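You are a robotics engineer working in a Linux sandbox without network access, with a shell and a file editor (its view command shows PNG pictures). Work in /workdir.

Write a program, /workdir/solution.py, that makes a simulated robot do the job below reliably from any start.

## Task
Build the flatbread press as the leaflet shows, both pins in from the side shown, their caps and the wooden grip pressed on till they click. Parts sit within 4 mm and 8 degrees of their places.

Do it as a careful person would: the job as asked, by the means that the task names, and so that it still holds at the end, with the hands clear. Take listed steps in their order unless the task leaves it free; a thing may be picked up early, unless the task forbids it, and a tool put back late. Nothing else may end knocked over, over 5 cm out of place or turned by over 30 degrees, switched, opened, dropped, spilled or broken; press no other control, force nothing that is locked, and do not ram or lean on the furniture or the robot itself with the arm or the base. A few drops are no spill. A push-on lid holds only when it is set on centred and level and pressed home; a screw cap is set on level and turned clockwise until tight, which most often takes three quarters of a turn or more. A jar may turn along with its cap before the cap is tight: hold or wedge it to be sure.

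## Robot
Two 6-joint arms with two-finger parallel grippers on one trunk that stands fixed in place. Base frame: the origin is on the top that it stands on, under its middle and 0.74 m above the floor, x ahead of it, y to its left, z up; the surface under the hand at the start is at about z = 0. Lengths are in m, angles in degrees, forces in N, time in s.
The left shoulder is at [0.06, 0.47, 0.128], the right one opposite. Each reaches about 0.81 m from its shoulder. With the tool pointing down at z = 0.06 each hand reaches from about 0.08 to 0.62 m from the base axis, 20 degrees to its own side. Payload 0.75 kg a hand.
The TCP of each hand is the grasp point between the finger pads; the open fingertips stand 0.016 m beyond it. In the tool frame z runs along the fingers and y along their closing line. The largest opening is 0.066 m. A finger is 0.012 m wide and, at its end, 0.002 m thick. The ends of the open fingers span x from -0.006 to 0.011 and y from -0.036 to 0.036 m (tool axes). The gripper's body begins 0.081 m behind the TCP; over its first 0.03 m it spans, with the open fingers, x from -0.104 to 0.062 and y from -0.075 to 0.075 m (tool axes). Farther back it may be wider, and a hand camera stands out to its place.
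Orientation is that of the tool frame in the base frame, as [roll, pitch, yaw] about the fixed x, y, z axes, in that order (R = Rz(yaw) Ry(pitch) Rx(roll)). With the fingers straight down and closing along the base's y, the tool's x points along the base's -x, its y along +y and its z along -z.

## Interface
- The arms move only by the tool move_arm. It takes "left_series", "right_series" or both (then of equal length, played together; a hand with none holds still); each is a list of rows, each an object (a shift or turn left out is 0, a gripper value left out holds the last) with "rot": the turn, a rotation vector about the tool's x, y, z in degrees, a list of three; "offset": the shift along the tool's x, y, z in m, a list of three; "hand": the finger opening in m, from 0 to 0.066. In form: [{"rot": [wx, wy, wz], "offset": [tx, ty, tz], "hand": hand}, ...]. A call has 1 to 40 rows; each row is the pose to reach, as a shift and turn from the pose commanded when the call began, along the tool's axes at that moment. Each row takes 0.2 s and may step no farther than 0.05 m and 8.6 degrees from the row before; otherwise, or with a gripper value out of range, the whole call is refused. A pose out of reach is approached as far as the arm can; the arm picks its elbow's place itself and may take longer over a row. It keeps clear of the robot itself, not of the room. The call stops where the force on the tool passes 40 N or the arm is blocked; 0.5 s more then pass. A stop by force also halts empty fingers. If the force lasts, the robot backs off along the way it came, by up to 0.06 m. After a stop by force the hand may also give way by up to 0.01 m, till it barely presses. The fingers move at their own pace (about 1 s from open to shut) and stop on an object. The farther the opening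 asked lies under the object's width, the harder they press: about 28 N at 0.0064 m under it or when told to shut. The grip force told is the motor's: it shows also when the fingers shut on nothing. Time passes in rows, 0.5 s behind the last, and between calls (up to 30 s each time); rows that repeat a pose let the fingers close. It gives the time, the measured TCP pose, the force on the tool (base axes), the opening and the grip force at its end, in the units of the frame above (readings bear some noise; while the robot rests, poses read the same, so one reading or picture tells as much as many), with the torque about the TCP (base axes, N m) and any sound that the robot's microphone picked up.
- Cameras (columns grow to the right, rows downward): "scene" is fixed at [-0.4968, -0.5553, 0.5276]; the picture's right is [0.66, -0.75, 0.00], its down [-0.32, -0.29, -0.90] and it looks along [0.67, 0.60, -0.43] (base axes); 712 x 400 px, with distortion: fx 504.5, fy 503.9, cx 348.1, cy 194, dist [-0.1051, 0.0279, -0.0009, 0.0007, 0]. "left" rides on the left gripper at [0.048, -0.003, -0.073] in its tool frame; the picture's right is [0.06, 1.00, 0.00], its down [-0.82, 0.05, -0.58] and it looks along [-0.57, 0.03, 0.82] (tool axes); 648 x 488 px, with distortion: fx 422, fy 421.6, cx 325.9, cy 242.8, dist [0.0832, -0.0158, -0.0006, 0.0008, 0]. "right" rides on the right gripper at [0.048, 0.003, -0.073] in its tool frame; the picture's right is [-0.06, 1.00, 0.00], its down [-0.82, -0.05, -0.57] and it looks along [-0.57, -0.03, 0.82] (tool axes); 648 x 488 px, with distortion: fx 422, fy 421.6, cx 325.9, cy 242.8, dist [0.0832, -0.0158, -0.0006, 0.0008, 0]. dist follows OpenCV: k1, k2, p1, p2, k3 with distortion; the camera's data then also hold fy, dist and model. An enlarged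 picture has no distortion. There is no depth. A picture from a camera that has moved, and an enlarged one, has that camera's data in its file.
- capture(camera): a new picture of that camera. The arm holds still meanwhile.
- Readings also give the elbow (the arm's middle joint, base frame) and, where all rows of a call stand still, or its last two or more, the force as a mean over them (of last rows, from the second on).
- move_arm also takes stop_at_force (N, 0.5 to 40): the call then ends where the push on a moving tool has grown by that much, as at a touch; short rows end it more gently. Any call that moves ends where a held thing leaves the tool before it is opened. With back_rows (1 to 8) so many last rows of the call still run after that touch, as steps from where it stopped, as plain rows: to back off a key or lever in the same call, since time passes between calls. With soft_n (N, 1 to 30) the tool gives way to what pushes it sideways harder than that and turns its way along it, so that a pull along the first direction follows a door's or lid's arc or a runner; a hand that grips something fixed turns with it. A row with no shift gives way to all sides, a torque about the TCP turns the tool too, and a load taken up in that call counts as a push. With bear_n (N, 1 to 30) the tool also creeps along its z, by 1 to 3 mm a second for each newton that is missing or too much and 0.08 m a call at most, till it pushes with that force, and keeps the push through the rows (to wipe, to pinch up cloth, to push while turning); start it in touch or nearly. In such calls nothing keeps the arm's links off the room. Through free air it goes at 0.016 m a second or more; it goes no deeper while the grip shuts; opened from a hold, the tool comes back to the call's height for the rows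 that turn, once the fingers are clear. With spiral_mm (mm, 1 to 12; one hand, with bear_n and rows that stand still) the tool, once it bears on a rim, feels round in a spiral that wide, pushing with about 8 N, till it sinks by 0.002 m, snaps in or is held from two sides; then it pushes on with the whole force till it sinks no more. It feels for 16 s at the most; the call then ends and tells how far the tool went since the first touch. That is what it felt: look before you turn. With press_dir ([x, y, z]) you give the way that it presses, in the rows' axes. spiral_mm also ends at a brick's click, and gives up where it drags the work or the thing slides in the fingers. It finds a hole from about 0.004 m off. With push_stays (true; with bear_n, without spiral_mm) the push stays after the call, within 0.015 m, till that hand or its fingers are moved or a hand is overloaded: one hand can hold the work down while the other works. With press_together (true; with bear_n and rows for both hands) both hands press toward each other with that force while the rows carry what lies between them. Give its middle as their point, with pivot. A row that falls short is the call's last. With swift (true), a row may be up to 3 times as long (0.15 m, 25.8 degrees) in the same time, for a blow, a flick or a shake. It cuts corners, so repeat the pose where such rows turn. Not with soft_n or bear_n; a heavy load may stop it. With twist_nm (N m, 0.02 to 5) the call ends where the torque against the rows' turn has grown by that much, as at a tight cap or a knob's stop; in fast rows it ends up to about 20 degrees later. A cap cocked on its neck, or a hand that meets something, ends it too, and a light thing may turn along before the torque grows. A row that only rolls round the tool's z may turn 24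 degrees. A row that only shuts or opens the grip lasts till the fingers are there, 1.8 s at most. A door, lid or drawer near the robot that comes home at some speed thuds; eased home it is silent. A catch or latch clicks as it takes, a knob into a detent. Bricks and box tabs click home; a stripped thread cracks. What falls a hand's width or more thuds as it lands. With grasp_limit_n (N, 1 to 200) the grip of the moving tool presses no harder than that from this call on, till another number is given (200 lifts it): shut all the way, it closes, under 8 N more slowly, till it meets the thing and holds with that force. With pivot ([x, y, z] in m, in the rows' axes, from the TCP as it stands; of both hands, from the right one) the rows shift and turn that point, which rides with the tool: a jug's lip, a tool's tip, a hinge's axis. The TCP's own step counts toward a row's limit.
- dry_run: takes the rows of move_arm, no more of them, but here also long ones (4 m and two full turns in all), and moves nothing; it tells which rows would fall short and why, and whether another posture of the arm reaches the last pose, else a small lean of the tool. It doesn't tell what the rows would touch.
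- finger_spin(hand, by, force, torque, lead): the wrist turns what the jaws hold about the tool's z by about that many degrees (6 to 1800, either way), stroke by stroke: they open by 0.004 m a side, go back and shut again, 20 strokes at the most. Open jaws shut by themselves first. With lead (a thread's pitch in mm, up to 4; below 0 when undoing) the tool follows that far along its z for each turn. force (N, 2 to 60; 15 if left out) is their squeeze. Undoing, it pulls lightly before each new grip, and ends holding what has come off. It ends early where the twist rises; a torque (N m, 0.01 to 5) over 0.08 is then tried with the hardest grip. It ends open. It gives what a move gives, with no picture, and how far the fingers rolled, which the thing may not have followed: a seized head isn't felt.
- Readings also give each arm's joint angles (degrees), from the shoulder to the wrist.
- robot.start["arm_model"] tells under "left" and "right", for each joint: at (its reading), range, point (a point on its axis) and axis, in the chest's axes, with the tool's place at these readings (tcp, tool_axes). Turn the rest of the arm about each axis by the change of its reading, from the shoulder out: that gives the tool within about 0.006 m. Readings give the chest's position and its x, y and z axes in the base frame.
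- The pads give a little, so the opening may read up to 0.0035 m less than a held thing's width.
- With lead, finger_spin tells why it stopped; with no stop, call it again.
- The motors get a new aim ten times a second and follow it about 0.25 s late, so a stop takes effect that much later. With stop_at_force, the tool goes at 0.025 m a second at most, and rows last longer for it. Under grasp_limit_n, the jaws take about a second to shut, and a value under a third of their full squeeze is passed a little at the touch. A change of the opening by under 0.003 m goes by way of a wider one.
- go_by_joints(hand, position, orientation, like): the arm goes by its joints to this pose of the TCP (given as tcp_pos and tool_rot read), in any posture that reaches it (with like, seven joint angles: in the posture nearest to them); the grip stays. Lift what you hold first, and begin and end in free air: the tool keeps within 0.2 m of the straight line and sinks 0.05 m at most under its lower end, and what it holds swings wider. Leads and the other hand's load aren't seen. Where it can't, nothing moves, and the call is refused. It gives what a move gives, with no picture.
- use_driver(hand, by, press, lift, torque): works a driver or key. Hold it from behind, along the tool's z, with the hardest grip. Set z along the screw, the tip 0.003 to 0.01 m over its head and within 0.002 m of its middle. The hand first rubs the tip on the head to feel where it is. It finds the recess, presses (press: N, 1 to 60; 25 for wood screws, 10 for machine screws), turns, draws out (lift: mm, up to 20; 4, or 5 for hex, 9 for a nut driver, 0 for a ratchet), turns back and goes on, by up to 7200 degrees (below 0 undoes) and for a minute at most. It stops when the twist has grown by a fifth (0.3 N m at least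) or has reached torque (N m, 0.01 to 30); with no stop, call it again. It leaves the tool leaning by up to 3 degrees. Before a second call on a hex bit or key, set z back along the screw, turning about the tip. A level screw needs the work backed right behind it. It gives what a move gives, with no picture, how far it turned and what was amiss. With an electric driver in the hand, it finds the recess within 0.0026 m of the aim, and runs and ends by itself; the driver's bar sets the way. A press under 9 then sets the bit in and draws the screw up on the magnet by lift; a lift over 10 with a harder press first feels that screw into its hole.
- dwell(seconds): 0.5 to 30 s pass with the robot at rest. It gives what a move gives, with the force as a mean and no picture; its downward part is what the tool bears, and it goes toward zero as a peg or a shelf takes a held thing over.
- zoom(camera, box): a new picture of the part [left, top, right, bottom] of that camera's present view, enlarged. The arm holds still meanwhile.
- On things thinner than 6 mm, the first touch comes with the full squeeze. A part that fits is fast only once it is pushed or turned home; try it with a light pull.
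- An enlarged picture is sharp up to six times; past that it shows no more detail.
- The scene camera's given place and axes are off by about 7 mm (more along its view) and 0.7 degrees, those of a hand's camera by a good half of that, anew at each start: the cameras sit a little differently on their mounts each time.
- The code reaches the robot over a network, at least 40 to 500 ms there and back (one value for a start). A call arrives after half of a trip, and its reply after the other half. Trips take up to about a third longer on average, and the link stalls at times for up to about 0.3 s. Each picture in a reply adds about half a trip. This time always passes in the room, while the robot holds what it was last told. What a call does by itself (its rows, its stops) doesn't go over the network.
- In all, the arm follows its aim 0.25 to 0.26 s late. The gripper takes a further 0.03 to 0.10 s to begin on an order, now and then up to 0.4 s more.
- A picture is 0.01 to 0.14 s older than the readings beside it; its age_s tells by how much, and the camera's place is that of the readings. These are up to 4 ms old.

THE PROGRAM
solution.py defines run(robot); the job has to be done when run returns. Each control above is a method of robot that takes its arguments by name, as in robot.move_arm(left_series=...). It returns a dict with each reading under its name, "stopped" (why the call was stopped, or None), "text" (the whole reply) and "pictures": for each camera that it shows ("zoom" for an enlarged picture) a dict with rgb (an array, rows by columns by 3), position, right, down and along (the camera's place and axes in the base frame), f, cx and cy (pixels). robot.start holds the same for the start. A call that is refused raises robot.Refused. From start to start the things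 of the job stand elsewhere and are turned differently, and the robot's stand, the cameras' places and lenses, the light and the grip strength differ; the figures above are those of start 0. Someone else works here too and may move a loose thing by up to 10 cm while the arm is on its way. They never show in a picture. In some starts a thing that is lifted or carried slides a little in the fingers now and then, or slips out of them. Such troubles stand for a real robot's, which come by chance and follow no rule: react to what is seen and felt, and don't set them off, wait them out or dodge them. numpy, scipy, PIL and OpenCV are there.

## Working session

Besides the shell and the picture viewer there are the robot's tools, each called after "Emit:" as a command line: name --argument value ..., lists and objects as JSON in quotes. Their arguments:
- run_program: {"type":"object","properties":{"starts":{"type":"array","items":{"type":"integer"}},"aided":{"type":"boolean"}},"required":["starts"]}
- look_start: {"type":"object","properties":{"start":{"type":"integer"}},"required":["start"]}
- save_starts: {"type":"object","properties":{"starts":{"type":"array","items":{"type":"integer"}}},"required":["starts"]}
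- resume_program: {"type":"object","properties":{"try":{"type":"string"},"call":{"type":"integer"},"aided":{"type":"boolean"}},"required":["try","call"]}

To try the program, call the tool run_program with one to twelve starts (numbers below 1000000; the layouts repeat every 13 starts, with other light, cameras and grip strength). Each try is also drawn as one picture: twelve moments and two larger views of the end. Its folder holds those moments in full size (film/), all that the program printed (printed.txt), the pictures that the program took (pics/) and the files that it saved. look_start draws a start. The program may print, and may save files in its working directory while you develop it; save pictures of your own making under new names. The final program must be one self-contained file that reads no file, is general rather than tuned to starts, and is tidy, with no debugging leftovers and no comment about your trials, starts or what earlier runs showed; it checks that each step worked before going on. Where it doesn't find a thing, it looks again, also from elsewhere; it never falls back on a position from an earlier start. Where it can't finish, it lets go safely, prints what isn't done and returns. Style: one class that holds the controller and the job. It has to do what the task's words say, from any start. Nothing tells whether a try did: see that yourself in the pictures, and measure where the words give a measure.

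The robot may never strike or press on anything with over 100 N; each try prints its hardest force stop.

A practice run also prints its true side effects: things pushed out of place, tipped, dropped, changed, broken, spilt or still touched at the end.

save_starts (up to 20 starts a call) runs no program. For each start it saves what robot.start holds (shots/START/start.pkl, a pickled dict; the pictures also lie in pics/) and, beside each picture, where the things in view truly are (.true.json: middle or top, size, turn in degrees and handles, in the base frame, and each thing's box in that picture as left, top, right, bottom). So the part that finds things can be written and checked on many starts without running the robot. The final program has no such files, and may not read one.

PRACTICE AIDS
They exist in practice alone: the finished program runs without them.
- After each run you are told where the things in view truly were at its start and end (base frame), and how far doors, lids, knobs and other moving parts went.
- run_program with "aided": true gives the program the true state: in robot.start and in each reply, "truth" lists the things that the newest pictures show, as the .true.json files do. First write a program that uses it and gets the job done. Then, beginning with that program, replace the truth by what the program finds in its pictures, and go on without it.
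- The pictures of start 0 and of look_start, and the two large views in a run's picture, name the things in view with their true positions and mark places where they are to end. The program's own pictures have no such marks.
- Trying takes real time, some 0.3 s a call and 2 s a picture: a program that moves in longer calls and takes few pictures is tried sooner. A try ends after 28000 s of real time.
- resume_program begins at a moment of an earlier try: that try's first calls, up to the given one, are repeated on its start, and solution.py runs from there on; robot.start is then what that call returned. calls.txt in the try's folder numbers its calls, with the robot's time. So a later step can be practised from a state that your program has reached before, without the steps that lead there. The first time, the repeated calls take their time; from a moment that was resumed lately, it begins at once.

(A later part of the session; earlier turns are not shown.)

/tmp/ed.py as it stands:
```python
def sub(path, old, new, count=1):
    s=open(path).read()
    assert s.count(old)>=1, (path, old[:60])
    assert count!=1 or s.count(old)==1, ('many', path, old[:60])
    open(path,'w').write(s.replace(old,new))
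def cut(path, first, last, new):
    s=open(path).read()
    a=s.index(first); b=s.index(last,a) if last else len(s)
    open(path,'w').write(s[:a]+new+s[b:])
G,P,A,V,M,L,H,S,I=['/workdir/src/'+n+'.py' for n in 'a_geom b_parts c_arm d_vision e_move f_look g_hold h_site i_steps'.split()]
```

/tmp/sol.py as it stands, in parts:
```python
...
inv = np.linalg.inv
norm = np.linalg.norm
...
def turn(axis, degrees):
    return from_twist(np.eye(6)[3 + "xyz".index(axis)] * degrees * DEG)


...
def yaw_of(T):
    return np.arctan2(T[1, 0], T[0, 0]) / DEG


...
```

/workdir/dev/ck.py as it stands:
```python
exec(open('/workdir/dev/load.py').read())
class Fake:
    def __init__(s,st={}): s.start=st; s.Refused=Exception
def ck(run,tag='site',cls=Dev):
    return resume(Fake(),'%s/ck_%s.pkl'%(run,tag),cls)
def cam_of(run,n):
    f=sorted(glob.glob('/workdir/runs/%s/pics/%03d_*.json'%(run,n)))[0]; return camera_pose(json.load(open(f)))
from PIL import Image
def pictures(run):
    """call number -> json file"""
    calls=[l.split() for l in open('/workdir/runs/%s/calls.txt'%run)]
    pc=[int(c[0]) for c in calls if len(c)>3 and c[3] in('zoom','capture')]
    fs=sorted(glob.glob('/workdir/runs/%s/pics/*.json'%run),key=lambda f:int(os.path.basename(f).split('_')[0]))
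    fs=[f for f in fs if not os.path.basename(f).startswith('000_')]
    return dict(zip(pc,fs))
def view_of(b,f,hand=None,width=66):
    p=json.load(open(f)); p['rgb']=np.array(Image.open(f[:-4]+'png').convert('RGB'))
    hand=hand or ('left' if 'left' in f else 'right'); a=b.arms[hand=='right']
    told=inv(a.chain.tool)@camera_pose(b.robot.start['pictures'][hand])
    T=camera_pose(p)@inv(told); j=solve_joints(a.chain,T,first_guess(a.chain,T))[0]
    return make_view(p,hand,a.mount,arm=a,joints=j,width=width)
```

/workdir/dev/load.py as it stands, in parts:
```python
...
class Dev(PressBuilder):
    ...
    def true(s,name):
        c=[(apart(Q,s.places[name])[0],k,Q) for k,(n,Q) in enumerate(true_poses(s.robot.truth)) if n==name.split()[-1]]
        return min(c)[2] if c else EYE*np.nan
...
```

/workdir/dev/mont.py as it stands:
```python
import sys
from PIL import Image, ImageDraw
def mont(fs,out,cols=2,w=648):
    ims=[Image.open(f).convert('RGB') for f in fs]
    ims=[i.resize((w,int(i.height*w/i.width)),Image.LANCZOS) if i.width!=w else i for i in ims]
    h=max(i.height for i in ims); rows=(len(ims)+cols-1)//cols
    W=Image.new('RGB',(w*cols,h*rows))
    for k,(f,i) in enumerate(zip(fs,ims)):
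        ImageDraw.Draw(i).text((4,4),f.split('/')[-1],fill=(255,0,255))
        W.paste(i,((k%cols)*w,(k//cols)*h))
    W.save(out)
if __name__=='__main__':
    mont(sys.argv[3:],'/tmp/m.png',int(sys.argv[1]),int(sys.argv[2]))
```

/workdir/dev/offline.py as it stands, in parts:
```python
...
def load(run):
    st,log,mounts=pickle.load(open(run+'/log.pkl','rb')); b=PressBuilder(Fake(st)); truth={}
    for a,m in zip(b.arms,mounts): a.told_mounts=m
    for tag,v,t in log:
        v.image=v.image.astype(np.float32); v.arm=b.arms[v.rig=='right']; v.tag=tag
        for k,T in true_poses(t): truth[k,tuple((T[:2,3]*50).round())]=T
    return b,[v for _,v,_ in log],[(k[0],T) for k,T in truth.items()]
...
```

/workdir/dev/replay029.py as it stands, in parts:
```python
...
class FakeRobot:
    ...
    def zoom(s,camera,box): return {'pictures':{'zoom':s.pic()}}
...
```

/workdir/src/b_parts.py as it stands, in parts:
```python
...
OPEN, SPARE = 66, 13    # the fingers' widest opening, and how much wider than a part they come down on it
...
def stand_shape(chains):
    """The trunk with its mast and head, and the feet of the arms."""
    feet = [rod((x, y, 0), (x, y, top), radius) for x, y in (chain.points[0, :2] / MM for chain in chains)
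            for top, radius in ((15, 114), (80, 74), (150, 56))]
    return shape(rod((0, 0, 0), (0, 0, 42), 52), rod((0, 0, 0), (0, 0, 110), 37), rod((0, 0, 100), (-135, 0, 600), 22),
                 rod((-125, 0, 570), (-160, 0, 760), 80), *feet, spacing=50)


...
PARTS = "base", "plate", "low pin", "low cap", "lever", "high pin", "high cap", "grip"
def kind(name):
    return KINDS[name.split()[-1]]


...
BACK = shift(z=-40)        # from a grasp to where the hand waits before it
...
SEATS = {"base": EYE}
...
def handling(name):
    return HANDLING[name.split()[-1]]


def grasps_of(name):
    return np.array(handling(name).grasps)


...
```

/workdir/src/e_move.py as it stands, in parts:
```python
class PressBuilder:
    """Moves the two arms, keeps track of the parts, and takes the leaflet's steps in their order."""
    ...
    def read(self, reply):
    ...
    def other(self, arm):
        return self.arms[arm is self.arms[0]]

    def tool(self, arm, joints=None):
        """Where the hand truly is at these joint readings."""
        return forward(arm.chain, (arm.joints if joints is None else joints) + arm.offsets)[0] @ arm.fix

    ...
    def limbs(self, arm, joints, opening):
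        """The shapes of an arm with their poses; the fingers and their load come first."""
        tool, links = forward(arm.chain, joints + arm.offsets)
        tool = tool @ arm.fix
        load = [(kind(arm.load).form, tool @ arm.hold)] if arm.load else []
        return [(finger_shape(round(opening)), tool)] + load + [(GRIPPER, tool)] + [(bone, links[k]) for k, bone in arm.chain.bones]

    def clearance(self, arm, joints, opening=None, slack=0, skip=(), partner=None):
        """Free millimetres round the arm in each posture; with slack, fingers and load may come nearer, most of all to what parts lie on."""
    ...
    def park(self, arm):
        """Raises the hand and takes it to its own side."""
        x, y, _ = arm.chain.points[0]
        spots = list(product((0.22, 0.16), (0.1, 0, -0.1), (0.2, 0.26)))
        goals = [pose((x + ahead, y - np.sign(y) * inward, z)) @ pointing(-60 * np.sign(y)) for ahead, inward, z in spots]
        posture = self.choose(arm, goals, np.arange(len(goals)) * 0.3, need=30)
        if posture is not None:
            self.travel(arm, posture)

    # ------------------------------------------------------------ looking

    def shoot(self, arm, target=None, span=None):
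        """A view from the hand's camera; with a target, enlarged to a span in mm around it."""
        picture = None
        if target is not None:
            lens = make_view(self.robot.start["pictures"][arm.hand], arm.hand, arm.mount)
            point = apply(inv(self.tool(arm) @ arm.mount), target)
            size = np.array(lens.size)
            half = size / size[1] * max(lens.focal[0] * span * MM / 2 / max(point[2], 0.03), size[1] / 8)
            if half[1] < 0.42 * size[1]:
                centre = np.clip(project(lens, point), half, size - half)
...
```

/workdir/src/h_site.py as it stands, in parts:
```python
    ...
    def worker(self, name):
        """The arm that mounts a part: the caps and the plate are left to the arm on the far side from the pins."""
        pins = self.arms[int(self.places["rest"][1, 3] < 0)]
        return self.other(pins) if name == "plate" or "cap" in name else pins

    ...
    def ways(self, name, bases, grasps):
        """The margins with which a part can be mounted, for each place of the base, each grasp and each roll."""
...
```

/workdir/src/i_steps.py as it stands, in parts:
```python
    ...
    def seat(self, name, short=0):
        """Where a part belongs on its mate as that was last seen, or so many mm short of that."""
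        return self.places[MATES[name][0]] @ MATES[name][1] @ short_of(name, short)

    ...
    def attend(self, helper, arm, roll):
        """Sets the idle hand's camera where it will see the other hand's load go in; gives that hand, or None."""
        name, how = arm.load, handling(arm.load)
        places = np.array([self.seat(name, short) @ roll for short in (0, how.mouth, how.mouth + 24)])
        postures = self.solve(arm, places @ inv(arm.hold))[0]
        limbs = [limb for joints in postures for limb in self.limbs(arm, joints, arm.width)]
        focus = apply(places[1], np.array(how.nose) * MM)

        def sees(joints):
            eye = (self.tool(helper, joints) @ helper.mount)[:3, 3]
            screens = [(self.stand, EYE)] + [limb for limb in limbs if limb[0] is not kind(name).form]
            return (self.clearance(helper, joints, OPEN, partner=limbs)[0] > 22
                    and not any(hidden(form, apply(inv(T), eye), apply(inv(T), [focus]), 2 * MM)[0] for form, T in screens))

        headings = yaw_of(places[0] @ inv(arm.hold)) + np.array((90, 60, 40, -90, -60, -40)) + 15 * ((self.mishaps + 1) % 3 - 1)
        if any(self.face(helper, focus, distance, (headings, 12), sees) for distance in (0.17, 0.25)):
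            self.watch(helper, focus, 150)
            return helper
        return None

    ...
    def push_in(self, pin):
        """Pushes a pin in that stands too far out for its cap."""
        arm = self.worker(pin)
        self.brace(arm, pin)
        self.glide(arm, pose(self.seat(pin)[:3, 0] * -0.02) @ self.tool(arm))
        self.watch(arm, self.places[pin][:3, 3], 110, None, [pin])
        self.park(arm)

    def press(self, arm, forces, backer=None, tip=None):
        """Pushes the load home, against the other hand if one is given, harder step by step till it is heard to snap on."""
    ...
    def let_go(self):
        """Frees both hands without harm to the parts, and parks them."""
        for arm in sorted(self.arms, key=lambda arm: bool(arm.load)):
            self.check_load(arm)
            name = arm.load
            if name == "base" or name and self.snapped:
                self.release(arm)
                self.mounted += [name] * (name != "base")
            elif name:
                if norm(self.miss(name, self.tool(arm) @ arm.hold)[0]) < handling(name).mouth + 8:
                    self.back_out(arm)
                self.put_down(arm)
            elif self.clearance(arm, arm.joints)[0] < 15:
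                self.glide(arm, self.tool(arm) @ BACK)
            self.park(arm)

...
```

```bash
cd /workdir/runs; grep -c "" /dev/null; grep -l "doesn't snap on" */printed.txt; for f in $(grep -l "cap doesn't snap on" */printed.txt); do echo "== $f"; grep -B6 "cap doesn't snap on" $f | cut -c1-150; done | head -120
```

```text
0
041_start42/printed.txt
044_start57/printed.txt
045_start64/printed.txt
052_start82/printed.txt
== 041_start42/printed.txt
#458    look [-13.5   0.4  -0.3] [ 1.1 -0.5 -0.4] 1.00(150) 1.00(24) 0.98(120) | 0.98(266) 0.93(67) 0.96(104)
#461    look [-6.9 -1.1 -0.8] [ 0.9 -1.3  0.4] 1.00(152) 1.00(24) 0.99(120) | 0.97(241) 0.90(46) 0.94(82)
#471    look [-5.9 -1.2 -0.5] [ 0.1 -1.   1.1] 0.98(146) 0.92(24) 0.96(120) | 0.98(67) 0.98(23) 0.00(0)
#476 press [-5.9 -1.1 -0.4]
   #478 move_arm heard: snap
   #479 move_arm heard: pop
Trouble: the high cap doesn't snap on.
== 044_start57/printed.txt
Trouble: the low cap doesn't snap on.
== 045_start64/printed.txt
#434    look [-13.    0.4   0.4] [31.5  0.5  1.6] 1.00(134) 1.00(22) 0.99(119) | 0.90(361) 0.88(95) 0.92(80)
#437    look [-7.3 -0.1 -1.5] [31.6  0.6  1.4] 0.98(131) 1.00(23) 0.99(119) | 0.89(330) 0.88(95) 0.93(53)
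#440    look [-7.9  1.8  1. ] [31.6  0.2  2.1] 0.99(150) 1.00(31) 0.99(119) | 0.89(352) 0.87(93) 0.95(68)
#447    look [-8.   4.2  0.7] [32.3  0.1  2.1] 0.99(147) 1.00(35) 0.99(119) | 0.96(69) 0.95(29) 0.82(44)
#453 press [-11.5   4.4   0.3]
   #458 stopped: stopped in row 7 (right hand): the arm was blocked; the commanded pose is now the measured one
#460 Trouble: the low cap doesn't snap on
== 052_start82/printed.txt
Trouble: the left arm finds no clear way.
Trouble: the high pin can't be backed.
Trouble: the high pin can't be backed.
Trouble: the high cap doesn't snap on.
Trouble: the high pin can't be backed.
Trouble: the high cap doesn't snap on.
```

```bash
cd /workdir; python3 - <<'E'
exec(open('/tmp/ed.py').read())
sub(I,"""        postures = self.solve(arm, places @ inv(arm.hold))[0]
""","""        hands = places @ inv(arm.hold)
        postures = self.solve(arm, [*hands, hands[0] @ BACK])[0]
""")
sub(I,"headings = yaw_of(places[0] @ inv(arm.hold)) +","headings = yaw_of(hands[0]) +")
sub(I,"""        self.park(arm)
        self.park(idle)
        if self.askew:""","""        self.park_both(arm)
        if self.askew:""")
sub(I,"for arm in sorted(self.arms, key=lambda arm: bool(arm.load)):","for arm in sorted(self.arms[::(-1) ** (self.mishaps + 1)], key=lambda arm: bool(arm.load)):")
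sub(I,'''"""Frees both hands without harm to the parts, and parks them."""''','''"""Frees both hands without harm to the parts, and parks them; an empty one goes first, or else they take turns at it."""''')
sub(M,"""            self.travel(arm, posture)

    # ------------------------------------------------------------ looking""","""            self.travel(arm, posture)

    def park_both(self, first):
        \"\"\"Parks one arm and then the other, or the other way round if the first is hemmed in.\"\"\"
        try:
            self.park(first)
        except RuntimeError:
            self.park(self.other(first))
            self.park(first)
        else:
            self.park(self.other(first))

    # ------------------------------------------------------------ looking""")
E
python3 dev/make.py /tmp/new.py
cat > /tmp/att.py <<'E'
# compares the helper's stance with and without the retreat pose, offline, on stored checkpoints
exec(open('/workdir/dev/ck.py').read())
import sys
class Off(PressBuilder):
    back=True
    def rehearse(s,arm,corners,then=()): return len(then)
    def travel(s,arm,goal,opening=None): s.chosen=goal
    def watch(s,*a): pass
    def solve(s,arm,goals,near=None):
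        if isinstance(goals,list) and len(goals)==4 and not s.back: goals=goals[:3]
        return super().solve(arm,goals,near)
def job(run):
    out=[]
    b=ck(run,'site',Off); b.stand=stand_shape([a.chain for a in b.arms]); b.mishaps=0
    for name in PARTS[1:]:
        arm=b.worker(name); idle=b.other(arm); how=handling(name); gs=grasps_of(name)
        seated=b.ways(name,b.places['base'][None],gs)[0].max(1)
        g=gs[np.argmax(np.minimum(seated,22)-np.linspace(0,6,len(gs)))]
        b.places.pop(name); arm.load=name; arm.hold=inv(g); arm.width=kind(name).width
        m=b.ways(name,b.places['base'][None],[g])[0,0]; roll=turn('x',how.rolls[np.argmax(np.minimum(m,24)-np.abs(how.rolls)/8)])
        r=[]
        for b.back in (False,True):
            b.chosen=None; b.attend(idle,arm,roll); r.append(b.chosen)
        if r[0] is None or r[1] is None: out.append('%s NONE %s'%(name,[x is None for x in r]))
        elif np.abs(r[0]-r[1]).max()>1e-3: out.append('%s %s -> %s'%(name,fmt(inv(b.places['base'])@b.tool(idle,r[0])),fmt(inv(b.places['base'])@b.tool(idle,r[1]))))
        arm.load=None; arm.width=66; b.mounted.append(name); b.places[name]=b.places['base']@SEATS[name]
    return run,out
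if __name__=='__main__':
    from multiprocessing import Pool
    runs={}
    for f in sorted(glob.glob('/workdir/runs/0[3-5]*/ck_site.pkl')):
        run=f.split('/')[-2]; runs[int(run.split('start')[1])%13]=run
    with Pool(4) as p:
        for run,out in p.imap(job,list(runs.values())): print(run,*out,sep='\n   ',flush=True)
E
timeout 550 python3 /tmp/att.py
```

```text
unused: ['_', '__init__', 'run']
undefined: ['trouble']
1994 lines; longest 143
056_start91
   high pin [-143.6 6.1 120.3 | 179.8 20.8 147.4] -> [-165.6 -19.7 104.2 | -179.7 35.8 177.6]
045_start66
   high cap [-23.9 -45.5 128.4 | -180.0 35.0 -49.9] -> [-20.6 -47.8 180.9 | -180.0 20.0 -49.9]
049_start41
   low pin [47.3 63.7 109.0 | -179.8 34.7 122.6] -> [8.9 30.4 158.8 | -180.0 19.7 152.5]
   grip [69.2 67.8 128.5 | -179.9 34.7 137.5] -> [44.5 23.8 128.5 | 179.9 34.7 167.4]
053_start82
   low pin [27.0 52.5 107.9 | 180.0 34.8 136.5] -> [6.2 33.1 158.5 | 179.9 19.9 151.5]
   low cap [151.7 -31.8 136.2 | -180.0 20.2 -43.5] -> [145.0 -63.6 110.7 | 180.0 35.2 -58.5]
   high cap [-41.9 -31.8 155.6 | -180.0 20.2 -43.5] -> [-25.0 -47.9 130.1 | -180.0 35.2 -43.5]
049_start44
   high cap [-32.6 -23.9 161.4 | 180.0 20.0 -43.3] -> [-14.5 -40.9 135.4 | 180.0 35.0 -43.3]
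045_start71
   low cap [44.1 -29.5 141.5 | -179.7 19.7 -130.4] -> [28.0 -48.4 116.5 | -179.6 34.7 -130.3]
   high pin [-28.2 54.5 127.6 | 179.6 35.3 49.3] -> [-11.4 34.2 127.8 | 179.6 35.2 34.3]
056_start85
   low pin [29.8 63.2 112.4 | -179.7 34.8 126.1] -> [10.5 42.9 112.5 | -179.8 34.7 141.1]
   high cap [-45.1 -31.7 155.1 | 179.7 20.2 -54.1] -> [-31.5 -50.6 130.1 | 179.7 35.2 -54.2]
   grip [60.8 28.6 156.9 | -179.9 19.7 156.0] -> [52.3 62.8 131.9 | -179.8 34.7 141.1]
051_start47
   low pin [40.7 59.9 107.7 | 179.4 36.8 125.5] -> [18.6 47.5 156.4 | 180.0 21.9 140.9]
   low cap [33.7 -47.9 109.0 | -177.7 35.0 -127.8] -> [136.6 -59.1 111.9 | -178.8 33.4 -68.5]
   high pin [-152.9 59.9 127.1 | 179.4 36.8 125.5] -> [-175.0 47.5 175.8 | 180.0 21.9 140.9]
   high cap [-65.7 -37.4 154.9 | -179.0 18.4 -68.8] -> [-33.9 -45.1 131.6 | -179.4 33.2 -53.8]
041_start48
   low pin [28.8 67.3 115.2 | 179.4 35.2 124.9] -> [8.5 46.9 115.0 | 179.5 35.3 139.9]
   low cap [138.0 -31.9 132.6 | -179.5 19.8 -54.6] -> [151.2 -50.3 109.2 | -179.4 34.8 -54.5]
   high cap [-55.6 -31.9 152.0 | -179.5 19.8 -54.6] -> [-42.4 -50.3 128.6 | -179.4 34.8 -54.5]
   grip [69.1 51.0 160.2 | 179.6 20.3 140.1] -> [50.3 66.8 134.4 | 179.5 35.3 139.9]
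041_start49
   high cap [-40.4 -33.4 153.9 | 179.7 20.0 -49.4] -> [-25.6 -50.8 127.8 | 179.6 35.0 -49.5]
051_start50
   low pin [27.9 53.4 108.9 | 180.0 35.0 134.9] -> [8.1 36.1 159.4 | -180.0 20.0 149.9]
   grip [53.1 53.0 128.3 | -180.0 35.0 149.9] -> [69.7 73.3 128.3 | 180.0 35.0 134.9]
048_start51
   high cap NONE [True, True]
   grip [58.6 -58.0 128.1 | -179.9 35.1 -142.0] -> [76.3 -76.7 128.2 | -179.9 35.1 -126.9]
053_start81
   low cap [39.3 -29.3 134.9 | -180.0 20.0 -129.0] -> [156.7 -56.5 109.4 | 180.0 35.0 -54.0]
   high pin [-30.3 64.7 133.4 | 180.0 35.0 51.0] -> [-138.8 82.1 185.6 | 180.0 20.0 111.0]
   high cap [-50.5 -37.8 154.3 | -180.0 20.0 -54.0] -> [-36.9 -56.5 128.8 | -180.0 35.0 -54.0]
```

```bash
cd /workdir; python3 - <<'E'
s=open('/tmp/att.py').read()
a=s.index("        if r[0] is None"); b=s.index("        arm.load=None")
s=s[:a]+"""        if r[0] is not None:
            q=b.solve(arm,b.seat(name)@roll@g@BACK)[0]; arm.load=None
            out.append('%s %.0f'%(name,b.clearance(idle,r[0],OPEN,partner=b.limbs(arm,q,arm.width+14))[0]))
"""+s[b:]
s=s.replace("(False,True)","(False,)").replace("sep='\\n   '","sep='; '")
open('/tmp/att2.py','w').write(s)
E
timeout 550 python3 /tmp/att2.py
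```

```text
056_start91; plate 37; low pin 31; low cap 26; lever 40; high pin 21; high cap 34; grip 26
045_start66; plate 37; low pin 33; low cap 40; lever 40; high pin 23; high cap 11; grip 30
049_start41; plate 34; low pin 10; low cap 40; lever 37; high pin 29; high cap 29; grip 20
053_start82; plate 38; low pin 10; low cap 11; lever 36; high pin 27; high cap 11; grip 23
049_start44; plate 27; low pin 29; low cap 35; lever 37; high pin 28; high cap 16; grip 24
045_start71; plate 25; low pin 34; low cap 15; lever 40; high pin 10; high cap 33; grip 33
056_start85; plate 39; low pin 15; low cap 40; lever 40; high pin 40; high cap 11; grip 12
051_start47; plate 33; low pin 14; low cap 10; lever 39; high pin 14; high cap 8; grip 22
041_start48; plate 35; low pin 19; low cap 19; lever 40; high pin 27; high cap 7; grip 15
041_start49; plate 37; low pin 32; low cap 22; lever 25; high pin 24; high cap 10; grip 28
051_start50; plate 36; low pin 10; low cap 40; lever 35; high pin 33; high cap 40; grip 20
048_start51; plate 34; low pin 25; low cap 40; lever 36; high pin 35; grip 22
053_start81; plate 39; low pin 35; low cap 10; lever 22; high pin 12; high cap 10; grip 32
```

```bash
cd /workdir; python3 - <<'E'
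exec(open('/tmp/ed.py').read())
sub(I,"""        hands = places @ inv(arm.hold)
        postures = self.solve(arm, [*hands, hands[0] @ BACK])[0]
""","""        postures = self.solve(arm, places @ inv(arm.hold))[0]
""")
sub(I,"headings = yaw_of(hands[0]) +","headings = yaw_of(places[0] @ inv(arm.hold)) +")
sub(I,'''"""Frees both hands without harm to the parts, and parks them; an empty one goes first, or else they take turns at it."""''','''"""Frees both hands without harm to the parts, and parks them; of two empty hands, each goes first in turn."""''')
E
python3 dev/make.py; diff old/solution_055.py solution.py; cat > /tmp/pk.py <<'E'
exec(open('/workdir/dev/ck.py').read())
class Off(PressBuilder):
    def rehearse(s,arm,corners,then=()): return len(then)
    def follow(s,arm,path,*a,**k):
        print('  ',arm.hand,'moves; clearance %.0f'%s.clearance(arm,path).min()); arm.joints=arm.aim=path[-1]; return True
for run in ('056_start85','056_start91'):
    b=ck(run,'noway',Off); print(run); b.park_both(b.arms[1]); print([fmt(b.tool(a)) for a in b.arms])
E
python3 /tmp/pk.py; cat src/d_vision.py
```

```text
unused: ['_', '__init__', 'run']
undefined: ['trouble']
1993 lines; longest 143
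1031a1032,1041
>     def park_both(self, first):
>         """Parks one arm and then the other, or the other way round if the first is hemmed in."""
>         try:
>             self.park(first)
>         except RuntimeError:
>             self.park(self.other(first))
>             self.park(first)
>         else:
>             self.park(self.other(first))
> 
1891,1892c1901
<         self.park(arm)
<         self.park(idle)
---
>         self.park_both(arm)
1934,1935c1943,1944
<         """Frees both hands without harm to the parts, and parks them."""
<         for arm in sorted(self.arms, key=lambda arm: bool(arm.load)):
---
>         """Frees both hands without harm to the parts, and parks them; of two empty hands, each goes first in turn."""
>         for arm in sorted(self.arms[::(-1) ** (self.mishaps + 1)], key=lambda arm: bool(arm.load)):
056_start85
   left moves; clearance 11
   right moves; clearance 26
['[280.1 370.0 200.0 | 180.0 0.0 120.0]', '[279.7 -370.0 200.0 | -180.0 0.0 -120.0]']
056_start91
   left moves; clearance 14
   right moves; clearance 16
['[280.3 370.0 200.0 | 180.0 0.0 120.0]', '[279.9 -370.0 200.0 | -180.0 0.0 -120.0]']


# ---------------------------------------------------------------- pictures

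TABLE_GRID = np.mgrid[-40:70, -50:50, 0:1].reshape(3, 110, 100).transpose(1, 2, 0) * 0.01


def camera_pose(picture):
    u, _, vt = np.linalg.svd(np.c_[picture["right"], picture["down"], picture["along"]])
    return pose(picture["position"], u @ vt)


def make_view(picture, rig, mount, **more):
    """A picture with its lens, and its camera's place on the rig (a hand or the room) that carries it."""
    image = cv2.GaussianBlur(picture["rgb"].astype(np.float32), (0, 0), 0.8)
    return Bag(rig=rig, mount=mount, image=image, size=image.shape[1::-1],
               focal=np.array([picture["f"], picture.get("fy", picture["f"])]),
               centre=np.array([picture["cx"], picture["cy"]]), dist=np.array(picture.get("dist", np.zeros(5)), float), **more)


def tones(rgb):
    """Lightness, redness and blueness on a scale on which shadows count for little."""
    return np.log(rgb + 20) @ np.array([[25, 130, 0], [25, -130, -130], [25, 0, 130]], np.float32)


def project(view, points):
    """Pixels of points given in the camera's frame."""
    flat = np.clip(points[..., :2] / np.maximum(points[..., 2:], 1e-3), -1.3, 1.3)
    x, y = flat[..., 0], flat[..., 1]
    k1, k2, p1, p2, k3 = view.dist
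    r2 = x * x + y * y
    gain = 1 + r2 * (k1 + r2 * (k2 + r2 * k3))
    bent = np.stack([x * gain + 2 * p1 * x * y + p2 * (r2 + 2 * x * x),
                     y * gain + 2 * p2 * x * y + p1 * (r2 + 2 * y * y)], -1)
    return bent * view.focal + view.centre


def onto_level(view, camera, pixels, height):
    """Where the rays through the pixels meet a level plane, and how far that is from the camera."""
    flat = cv2.undistortPoints(((np.reshape(pixels, (-1, 2)) - view.centre) / view.focal)[:, None], np.eye(3), view.dist)[:, 0]
    rays = np.c_[flat, np.ones(len(flat))] @ camera[:3, :3].T
    depth = (camera[2, 3] - height) / np.maximum(-rays[:, 2], 0.05)
    return camera[:3, 3] + rays * depth[:, None], depth


def inside(view, pixels, margin=3):
    return ((pixels > margin) & (pixels < np.array(view.size) - 1 - margin)).all(-1)


def sample(image, pixels):
    pixels = np.asarray(pixels, np.float32)
    return cv2.remap(image, pixels[..., 0], pixels[..., 1], cv2.INTER_LINEAR, borderMode=cv2.BORDER_REPLICATE)


def outline(form, view, placed, others=(), most=260):
    """The shape's edge points that the camera sees; poses are in the camera's frame."""
    eye = inv(placed)[:3, 3]
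    ray = unit(eye - form.core)
    face1, face2 = (form.n1 * ray).sum(1), (form.n2 * ray).sum(1)
    border = face1 * face2 <= 0
    index = np.flatnonzero((border | (form.sharp & (np.minimum(face1, face2) > 0.12))) & (form.trust > 0))
    shown = inside(view, project(view, apply(placed, form.core[index])))
    share = form.trust[index] @ shown / max(form.trust[index].sum(), 1)
    index = index[shown]
    index = index[(np.arange(len(index)) * 0.618034) % 1 < 1.5 * most / max(len(index), 1)]
    middle = unit(form.n1[index] + form.n2[index])
    side = unit(np.cross(form.tangent[index], ray[index]))
    side *= np.where((side * middle).sum(1) < 0, -1, 1)[:, None]
    points = form.core[index] + form.rounding[index, None] * np.where(border[index, None], side, middle)
    seen = ~hidden(form, eye, points + 0.2 * MM * middle, 0.1 * MM, form.owner[index])
    facing = form.trust[index] @ seen
    for other, where, margin in others:
        seen &= ~hidden(other, inv(where)[:3, 3], apply(inv(where) @ placed, points), margin)
    index, points, side = index[seen], points[seen], side[seen]
    pixels = project(view, apply(placed, points))
    normal = unit(project(view, apply(placed, points + 1e-4 * form.tangent[index])) - pixels)[:, ::-1] * (1, -1)
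    return Bag(points=points, pixels=pixels, normal=normal, trust=form.trust[index] * np.where(border[index], 1.0, 0.4),
               share=share * form.trust[index].sum() / max(facing, 1))


def outlines(view, poses):
    """The name, outline and pixels per mm of each body in a view; a body with a margin only hides others."""
    camera = inv(poses[view.rig] @ view.mount)
    for body in view.bodies:
        name, form, margin = body
        if margin is None:
            others = [(b[1], camera @ poses[b[0]], b[2] or 0.3 * MM) for b in view.bodies if b is not body]
            edge = outline(form, view, camera @ poses[name], others)
            if len(edge.points) > 5:
                yield name, edge, view.focal[0] * MM / np.median(apply(camera @ poses[name], edge.points)[:, 2])


def find_edges(view, edge, reach):
    """The three best steps of colour across each edge point: their offsets in pixels and their strengths."""
    offsets = np.arange(-reach - 3, reach + 4)
    along = edge.normal[:, ::-1] * (1, -1)
    across = edge.pixels[:, None] + offsets[:, None] * edge.normal[:, None]
    profile = sum(sample(view.image, across + k * along[:, None]) for k in (-3, -1.5, 0, 1.5, 3)) / 5
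    shade = tones(profile)
    step = norm(shade[:, 2:] - shade[:, :-2], axis=2) * inside(view, across[:, 1:-1], 0)
    here = step[:, 2:-2]
    strength = np.where((here >= step[:, 1:-3]) & (here > step[:, 3:-1]), here, 0)
    best = np.argsort(-strength, axis=1)[:, :3]
    strength = np.take_along_axis(strength, best, 1)
    worth = np.clip((strength - 2.5) / 9, 0, 1) * (strength / np.maximum(strength[:, :1], 1e-6)) ** 0.75
    window = best[..., None] + np.arange(5)
    rise = ((profile[:, 2:] - profile[:, :-2]) ** 2).sum(2)[np.arange(len(across))[:, None, None], window] ** 1.5 + 1e-6
    return (rise * offsets[1 + window]).sum(2) / rise.sum(2), worth


def fit_poses(poses, views, ties, reaches):
    """Moves the named poses till the edges of each view's bodies lie on those in its picture.

    A view's bodies are (pose name, shape, margin).
    ties: (name, parent name or None, expected pose in the parent, spread).
    reaches: how far to look for an edge in each round, in mm.
    Gives the poses, and for each rig and body its counts of matched and of all edge points.
    """
    poses, column = dict(poses), {name: 6 * k for k, name in enumerate(poses)}
    for reach_mm in reaches:
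        groups = []
        for view in views:
            for name, edge, scale in outlines(view, poses):
                reach = int(np.clip(reach_mm * scale, 3, 70))
                groups.append((view, name, edge, scale, reach, *find_edges(view, edge, reach)))
        for narrow in (0.6, 0.4, 0.25, 0.17):
            H, g = np.zeros((6 * len(poses),) * 2), np.zeros(6 * len(poses))
            counts = {pair: np.zeros(2) for pair in product(poses, poses)}
            for view, name, edge, scale, reach, offsets, worth in groups:
                placed = inv(poses[view.rig] @ view.mount) @ poses[name]
                points = apply(placed, edge.points)
                miss = offsets - ((project(view, points) - edge.pixels) * edge.normal).sum(1)[:, None]
                noise = np.hypot(0.4, 0.12 * scale)
                weight = worth / (1 + (miss / max(narrow * reach, 1.5 * noise)) ** 2) ** 2
                pick = np.arange(len(miss)), weight.argmax(1)
                counts[view.rig, name] += edge.trust @ ((worth[pick] > 0.15) & (np.abs(miss[pick]) < 3 * noise)), edge.trust.sum()
                weight = weight[pick] * edge.trust * min(1, 60 / len(miss)) / noise ** 2
                pull = np.c_[edge.normal, -(edge.normal * points[:, :2]).sum(1) / points[:, 2]] * view.focal[0] / points[:, 2:]
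                J = np.zeros((len(miss), len(g)))
                for key, frame, sign in ((name, placed, 1), (view.rig, inv(view.mount), -1)):
                    local = pull @ frame[:3, :3]
                    J[:, column[key]:column[key] + 6] += sign * np.c_[local, np.cross(apply(inv(frame), points), local)]
                H += J.T @ (J * weight[:, None])
                g += J.T @ (weight * miss[pick])
            for name, parent, expected, sigma in ties:
                relative = inv(poses[parent]) @ poses[name] if parent else poses[name]
                J = np.zeros((6, len(g)))
                J[:, column[name]:column[name] + 6] = np.eye(6)
                if parent:
                    J[:, column[parent]:column[parent] + 6] = -adjoint(inv(relative))
                error = inv(expected) @ relative
                J[:3] = error[:3, :3] @ J[:3]
                H += J.T @ (J / sigma[:, None] ** 2)
                g -= J.T @ (to_twist(error) / sigma ** 2)
            step = np.linalg.solve(H, g)
            poses = {name: T @ from_twist(step[column[name]:column[name] + 6]) for name, T in poses.items()}
    return Bag(poses=poses, counts=counts)


def match(fit, view, *names):
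    """The share of the bodies' edge points that lie on edges of a view's picture."""
    hits, total = sum(fit.counts[view.rig, name] for name in names)
    return hits / max(total, 8)


def edge_maps(view, shrink):
    """For eight directions, how clearly an edge runs near each pixel of the shrunk picture."""
    small = tones(cv2.resize(view.image, None, fx=1 / shrink, fy=1 / shrink, interpolation=cv2.INTER_AREA))
    gx, gy = (cv2.Sobel(small, cv2.CV_32F, *order, scale=0.25) for order in ((1, 0), (0, 1)))
    maps = []
    for angle in np.arange(8) * np.pi / 8:
        across = norm(gx * np.cos(angle) + gy * np.sin(angle), axis=2)
        along = norm(gy * np.cos(angle) - gx * np.sin(angle), axis=2)
        clear = np.sqrt(np.clip((across - 1.5 * along - 3) / 50, 0, 1)).astype(np.float32)
        maps.append(cv2.GaussianBlur(cv2.dilate(clear, np.ones((3, 3))), (0, 0), 1.0))
    return np.array(maps)


def direction_bins(normal):
    return np.round(np.arctan2(normal[..., 1], normal[..., 0]) * 8 / np.pi).astype(int) % 8


def best_slide(maps, shrink, edges, radius):
    """The shift in pixels, up to the radius, that lays outlines best on the picture's edges, and its score."""
    r = int(radius / shrink) + 1
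    padded = np.pad(maps, ((0, 0), (r, r + 1), (r, r + 1)))
    total = np.zeros((2 * r + 1, 2 * r + 1), np.float32)
    for edge in edges:
        for k, (u, v), trust in zip(direction_bins(edge.normal), (edge.pixels / shrink).astype(int), edge.trust):
            total += trust * padded[k, v:v + 2 * r + 1, u:u + 2 * r + 1]
    v, u = np.unravel_index(total.argmax(), total.shape)
    return np.array([u - r, v - r]) * shrink, total.max() / max(sum(edge.trust.sum() for edge in edges), 8)


def best_shift(view, poses, names, radius):
    """The shift across the line of sight, up to a radius in mm, that lays some bodies best on a picture's edges."""
    seen = [(edge, scale) for name, edge, scale in outlines(view, poses) if name in names]
    if not seen:
        return np.zeros(3)
    scale = max(seen, key=lambda entry: entry[0].trust.sum())[1]
    shrink = max(1, 0.6 * scale)
    slide = best_slide(edge_maps(view, shrink), shrink, [edge for edge, _ in seen], radius * scale)[0]
    return (poses[view.rig] @ view.mount)[:3, :2] @ slide / scale * MM


def free_pixels(view):
    """The picture's pixels that the hand's own fingers leave free."""
    rows, columns = np.mgrid[2:view.size[1]:4, 2:view.size[0]:4]
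    rays = np.c_[(np.c_[columns.ravel(), rows.ravel()] - view.centre) / view.focal, np.ones(rows.size)]
    covered = hidden(finger_shape(round(view.width)), view.mount[:3, 3], apply(view.mount, rays), 2 * MM)
    return cv2.resize(covered.reshape(rows.shape).astype(np.uint8), view.size) == 0


def against_table(view):
    """The picture's tones less those of the table, which is the yellowest wide surface in it."""
    shade = tones(view.image)
    free = shade[free_pixels(view)][::7]
    return shade - np.median(free[np.abs(free[:, 2] - np.percentile(free[:, 2], 25)) < 3], 0)


def patches(view, camera, part):
    """Where on the table the patches lie that have a part's colour and about its size, largest first."""
    shade = against_table(view)
    mask = ((shade > part.colour[0]) & (shade < part.colour[1])).all(2) & free_pixels(view)
    _, _, stats, centres = cv2.connectedComponentsWithStats(cv2.morphologyEx(mask.astype(np.uint8), cv2.MORPH_OPEN, np.ones((4, 4))))
    if len(stats) == 1:
        return []
    spots, depth = onto_level(view, camera, centres[1:], part.rests[0][2, 3] + part.middle[2] * MM)
    area = stats[1:, cv2.CC_STAT_AREA] * (depth / view.focal[0] / MM) ** 2
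    return [spots[k] for k in np.argsort(-area) if part.area[0] < area[k] < part.area[1] and depth[k] < 0.55][:5]


def end_on(form, placed):
    """How squarely one end of a cap or grip faces the camera, from 0 to 1; its pose is in the camera's frame."""
    eye = inv(placed)[:3, 3]
    return (abs(eye[0]) - form.skin[:, 0].max()) / norm(eye)


def hollow(view, face, radius):
    """How much darker the middle of a face is than a ring of a radius in mm round it; the face's pose, x outward, is in the camera's frame."""
    angles = np.arange(16) * np.pi / 8
    rings = [[(0, r * np.cos(a), r * np.sin(a)) for a in angles] for r in (2 * MM, radius * MM)]
    inner, outer = np.median(tones(sample(view.image, project(view, apply(face, rings))))[..., 0], 1)
    return outer - inner


def bore_ahead(view, form, placed):
    """Whether a cap's or grip's dark bore is at the end where its pose has it."""
    end = np.sign(inv(placed)[0, 3]) * form.skin[:, 0].max()
    return (hollow(view, placed @ shift(end / MM), 7.5) > 4) == (end > 0)


def leaflet_place(bare):
    """The leaflet's pose: where its footprint best fills a bay in the map of bare table."""
    cells, best = np.mgrid[-25:26, -25:26, 0:1].reshape(3, 51, 51).transpose(1, 2, 0) * 10, (-np.inf, None)
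    for yaw in range(0, 360, 2):
        back, aside, _ = apply(turn("z", -yaw), cells).transpose(2, 0, 1)
        outside = np.maximum(np.abs(back - 70) - 70, np.abs(aside) - 210)
        border = (outside > 3) & (outside < 25) & (back < 120)
        kernel = np.where(outside < -3, -4, border * np.where(np.abs(aside) > 210, 2, 1))
        score = cv2.filter2D(bare, -1, kernel.astype(np.float32), borderType=cv2.BORDER_CONSTANT)
        if score.max() > best[0]:
            best = score.max(), on_table(*TABLE_GRID.reshape(-1, 3)[score.argmax(), :2], yaw)
    return best[1]


def bare_table(view, camera):
    """Which cells of the table's grid a view shows to be bare."""
    shade = against_table(view)
    plain = (np.abs(shade[..., 1:]) < (12, 7)).all(2) & (shade[..., 0] > -45) & free_pixels(view)
    points = apply(inv(camera), TABLE_GRID)
    pixels = project(view, points)
    shown = inside(view, pixels) & (points[..., 2] > 0.05) & (norm(points, axis=2) < 0.6)
    return sample(cv2.erode(plain.astype(np.float32), np.ones((5, 5))), pixels) * shown
```

```bash
cd /workdir; cp solution.py /tmp/final_candidate.py; ls shots | head -40; ls runs | head -30; ls runs/001*/pics runs/002*/pics 2>/dev/null | head -40; ls /tmp/*.png | head -40
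```

```text
0
1
10
11
12
2
3
4
5
6
7
8
9
003_start3
004_start3
005_start3
006_start16
006_start2
007_start16
007_start2
008_start0
009_start14
009_start15
009_start16
009_start17
009_start18
009_start19
009_start20
009_start21
009_start22
009_start23
009_start24
009_start25
010_start0
010_start1
010_start3
011_start3
012_start3
013_start3
014_start3
015_start3
016_start3
017_start3
/tmp/m.png
/tmp/m0.png
/tmp/m1.png
/tmp/m2.png
/tmp/m26.png
/tmp/m32.png
/tmp/m_cap.png
/tmp/m_grip.png
/tmp/m_lever.png
/tmp/m_pin.png
/tmp/m_plate.png
/tmp/plan00.png
/tmp/plan01.png
/tmp/plan02.png
/tmp/plan03.png
/tmp/plan04.png
/tmp/plan05.png
/tmp/plan06.png
/tmp/plan07.png
/tmp/plan08.png
/tmp/plan09.png
/tmp/plan10.png
/tmp/plan11.png
/tmp/plan12.png
```

```bash
cd /workdir; ls shots/0 shots/0/pics; python3 - <<'E'
import json,glob
for k in range(13):
    f=glob.glob('/workdir/shots/%d/pics/*scene.true.json'%k)[0]
    d=json.load(open(f)); d=d if isinstance(d,list) else d.get('things',d)
    print(k,[ (t['box']) for t in d if t['name']=='leaflet'])
E
python3 dev/mont.py 4 400 $(for k in 0 1 2 3 4 5 6 7 8 9 10 11 12; do ls shots/$k/pics/*scene.png; done)
```

```text
shots/0:
pics
start.pkl

shots/0/pics:
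000_left.json
000_left.png
000_left.true.json
000_right.json
000_right.png
000_right.true.json
000_scene.json
000_scene.png
000_scene.true.json
0 [[366, 71, 560, 229]]
1 []
2 []
3 []
4 [[401, 117, 557, 256]]
5 [[381, 68, 604, 256]]
6 []
7 [[425, 75, 607, 263]]
8 []
9 [[363, -15, 538, 171]]
10 []
11 []
12 []
```

View /tmp/m.png

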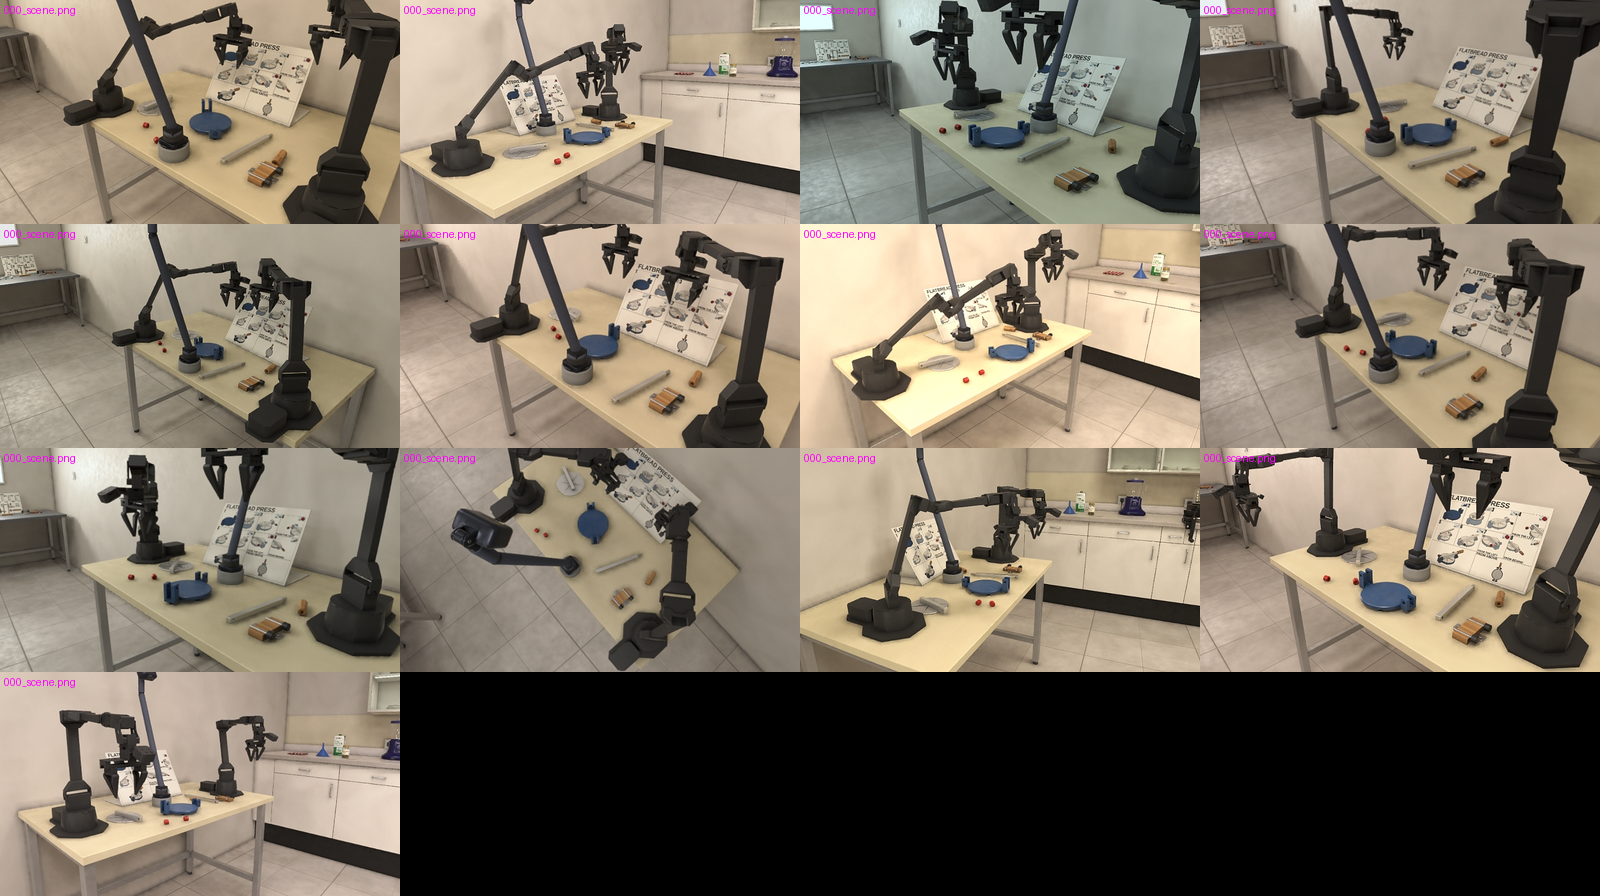

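```bash
cd /workdir; head -30 runs/009_start14/solution.py; ls runs/009_start14/pics | head -20; ls pics | head; ls runs/003_start3/pics | head; ls runs | sed 's/_.*//' | uniq -c | tr '\n' ' '
```

```text
exec(open('/workdir/dev/load.py').read())
def run(robot):
    r=Rec(robot); b=PressBuilder(r); b.floor=0.07; b.places['leaflet']=on_table(0.31,0,0); log=[]
    def shot(arm,tag):
        v=b.shoot(arm); v.arm=None; v.image=v.image.round().astype(np.uint8); log.append((tag,v,r.truth)); return v
    for arm in b.arms: b.park(arm)
    for arm,s in zip(b.arms,(1,-1)):
        b.face(arm,(0.17,0.05*s,0),0.38,(-90*s,-10)); v=shot(arm,'mid')
        b.set_fingers(arm,24); shot(arm,'narrow')
        c=[t for t in r.truth if t['name']=='press base'][0]['centre']
        for h,t,d in ((-50,5,.25),(-130,20,.25),(-90,-10,.22),(-20,-10,.27),(-160,-10,.27)):
            if b.face(arm,(c[0],c[1],0.03),d,(h*s,t)): shot(arm,'base')
        for p in ((0.06,0.2),(0.27,0.2),(0.22,0.35)):
            if b.face(arm,(p[0],p[1]*s,0),0.34): shot(arm,'survey')
        b.park(arm)
    pickle.dump((robot.start,log,[a.told_mounts for a in b.arms]),open('log.pkl','wb'))
    print(r.n,r.t,time.process_time())
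      1 003       1 004       1 005       2 006       2 007       1 008      12 009       3 010       1 011       1 012       1 013       1 014       1 015       1 016       1 017       1 018       1 019       1 020       3 021       1 022       1 023       1 024       1 025       1 026       1 027       1 028       1 029       1 030       1 031      12 032       1 033       1 034       1 035       2 036       1 037       1 038       1 039       1 040      12 041       1 042       1 043      13 044       8 045       1 046       1 047       6 048       4 049       1 050       4 051      12 052       2 053       1 054      12 055       2 056 ls: cannot access 'runs/009_start14/pics': No such file or directory
ls: cannot access 'runs/003_start3/pics': No such file or directory
```

```bash
cd /workdir; cat > solution.py <<'E'
exec(open('/workdir/dev/load.py').read())
BOX={0:[366,71,560,229],1:[178,128,302,246],2:[391,85,614,240],3:[413,78,614,240],4:[401,117,557,256],5:[381,68,604,256],6:[222,100,356,214],
     7:[425,75,607,263],8:[361,96,560,249],9:[363,0,538,171],10:[165,128,276,249],11:[406,85,632,258],12:[187,139,329,240]}
def run(robot):
    at=np.array(robot.start['pictures']['scene']['position'])
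    k=min(BOX,key=lambda k:norm(at-json.load(open('/workdir/shots/%d/pics/000_scene.json'%k))['position']))
    b=PressBuilder(robot)
    for arm in b.arms: b.park(arm)
    l,t,r,d=BOX[k]; print(k); robot.zoom(camera='scene',box=[l,t,r,d])
E
```

```text
(no output)
```

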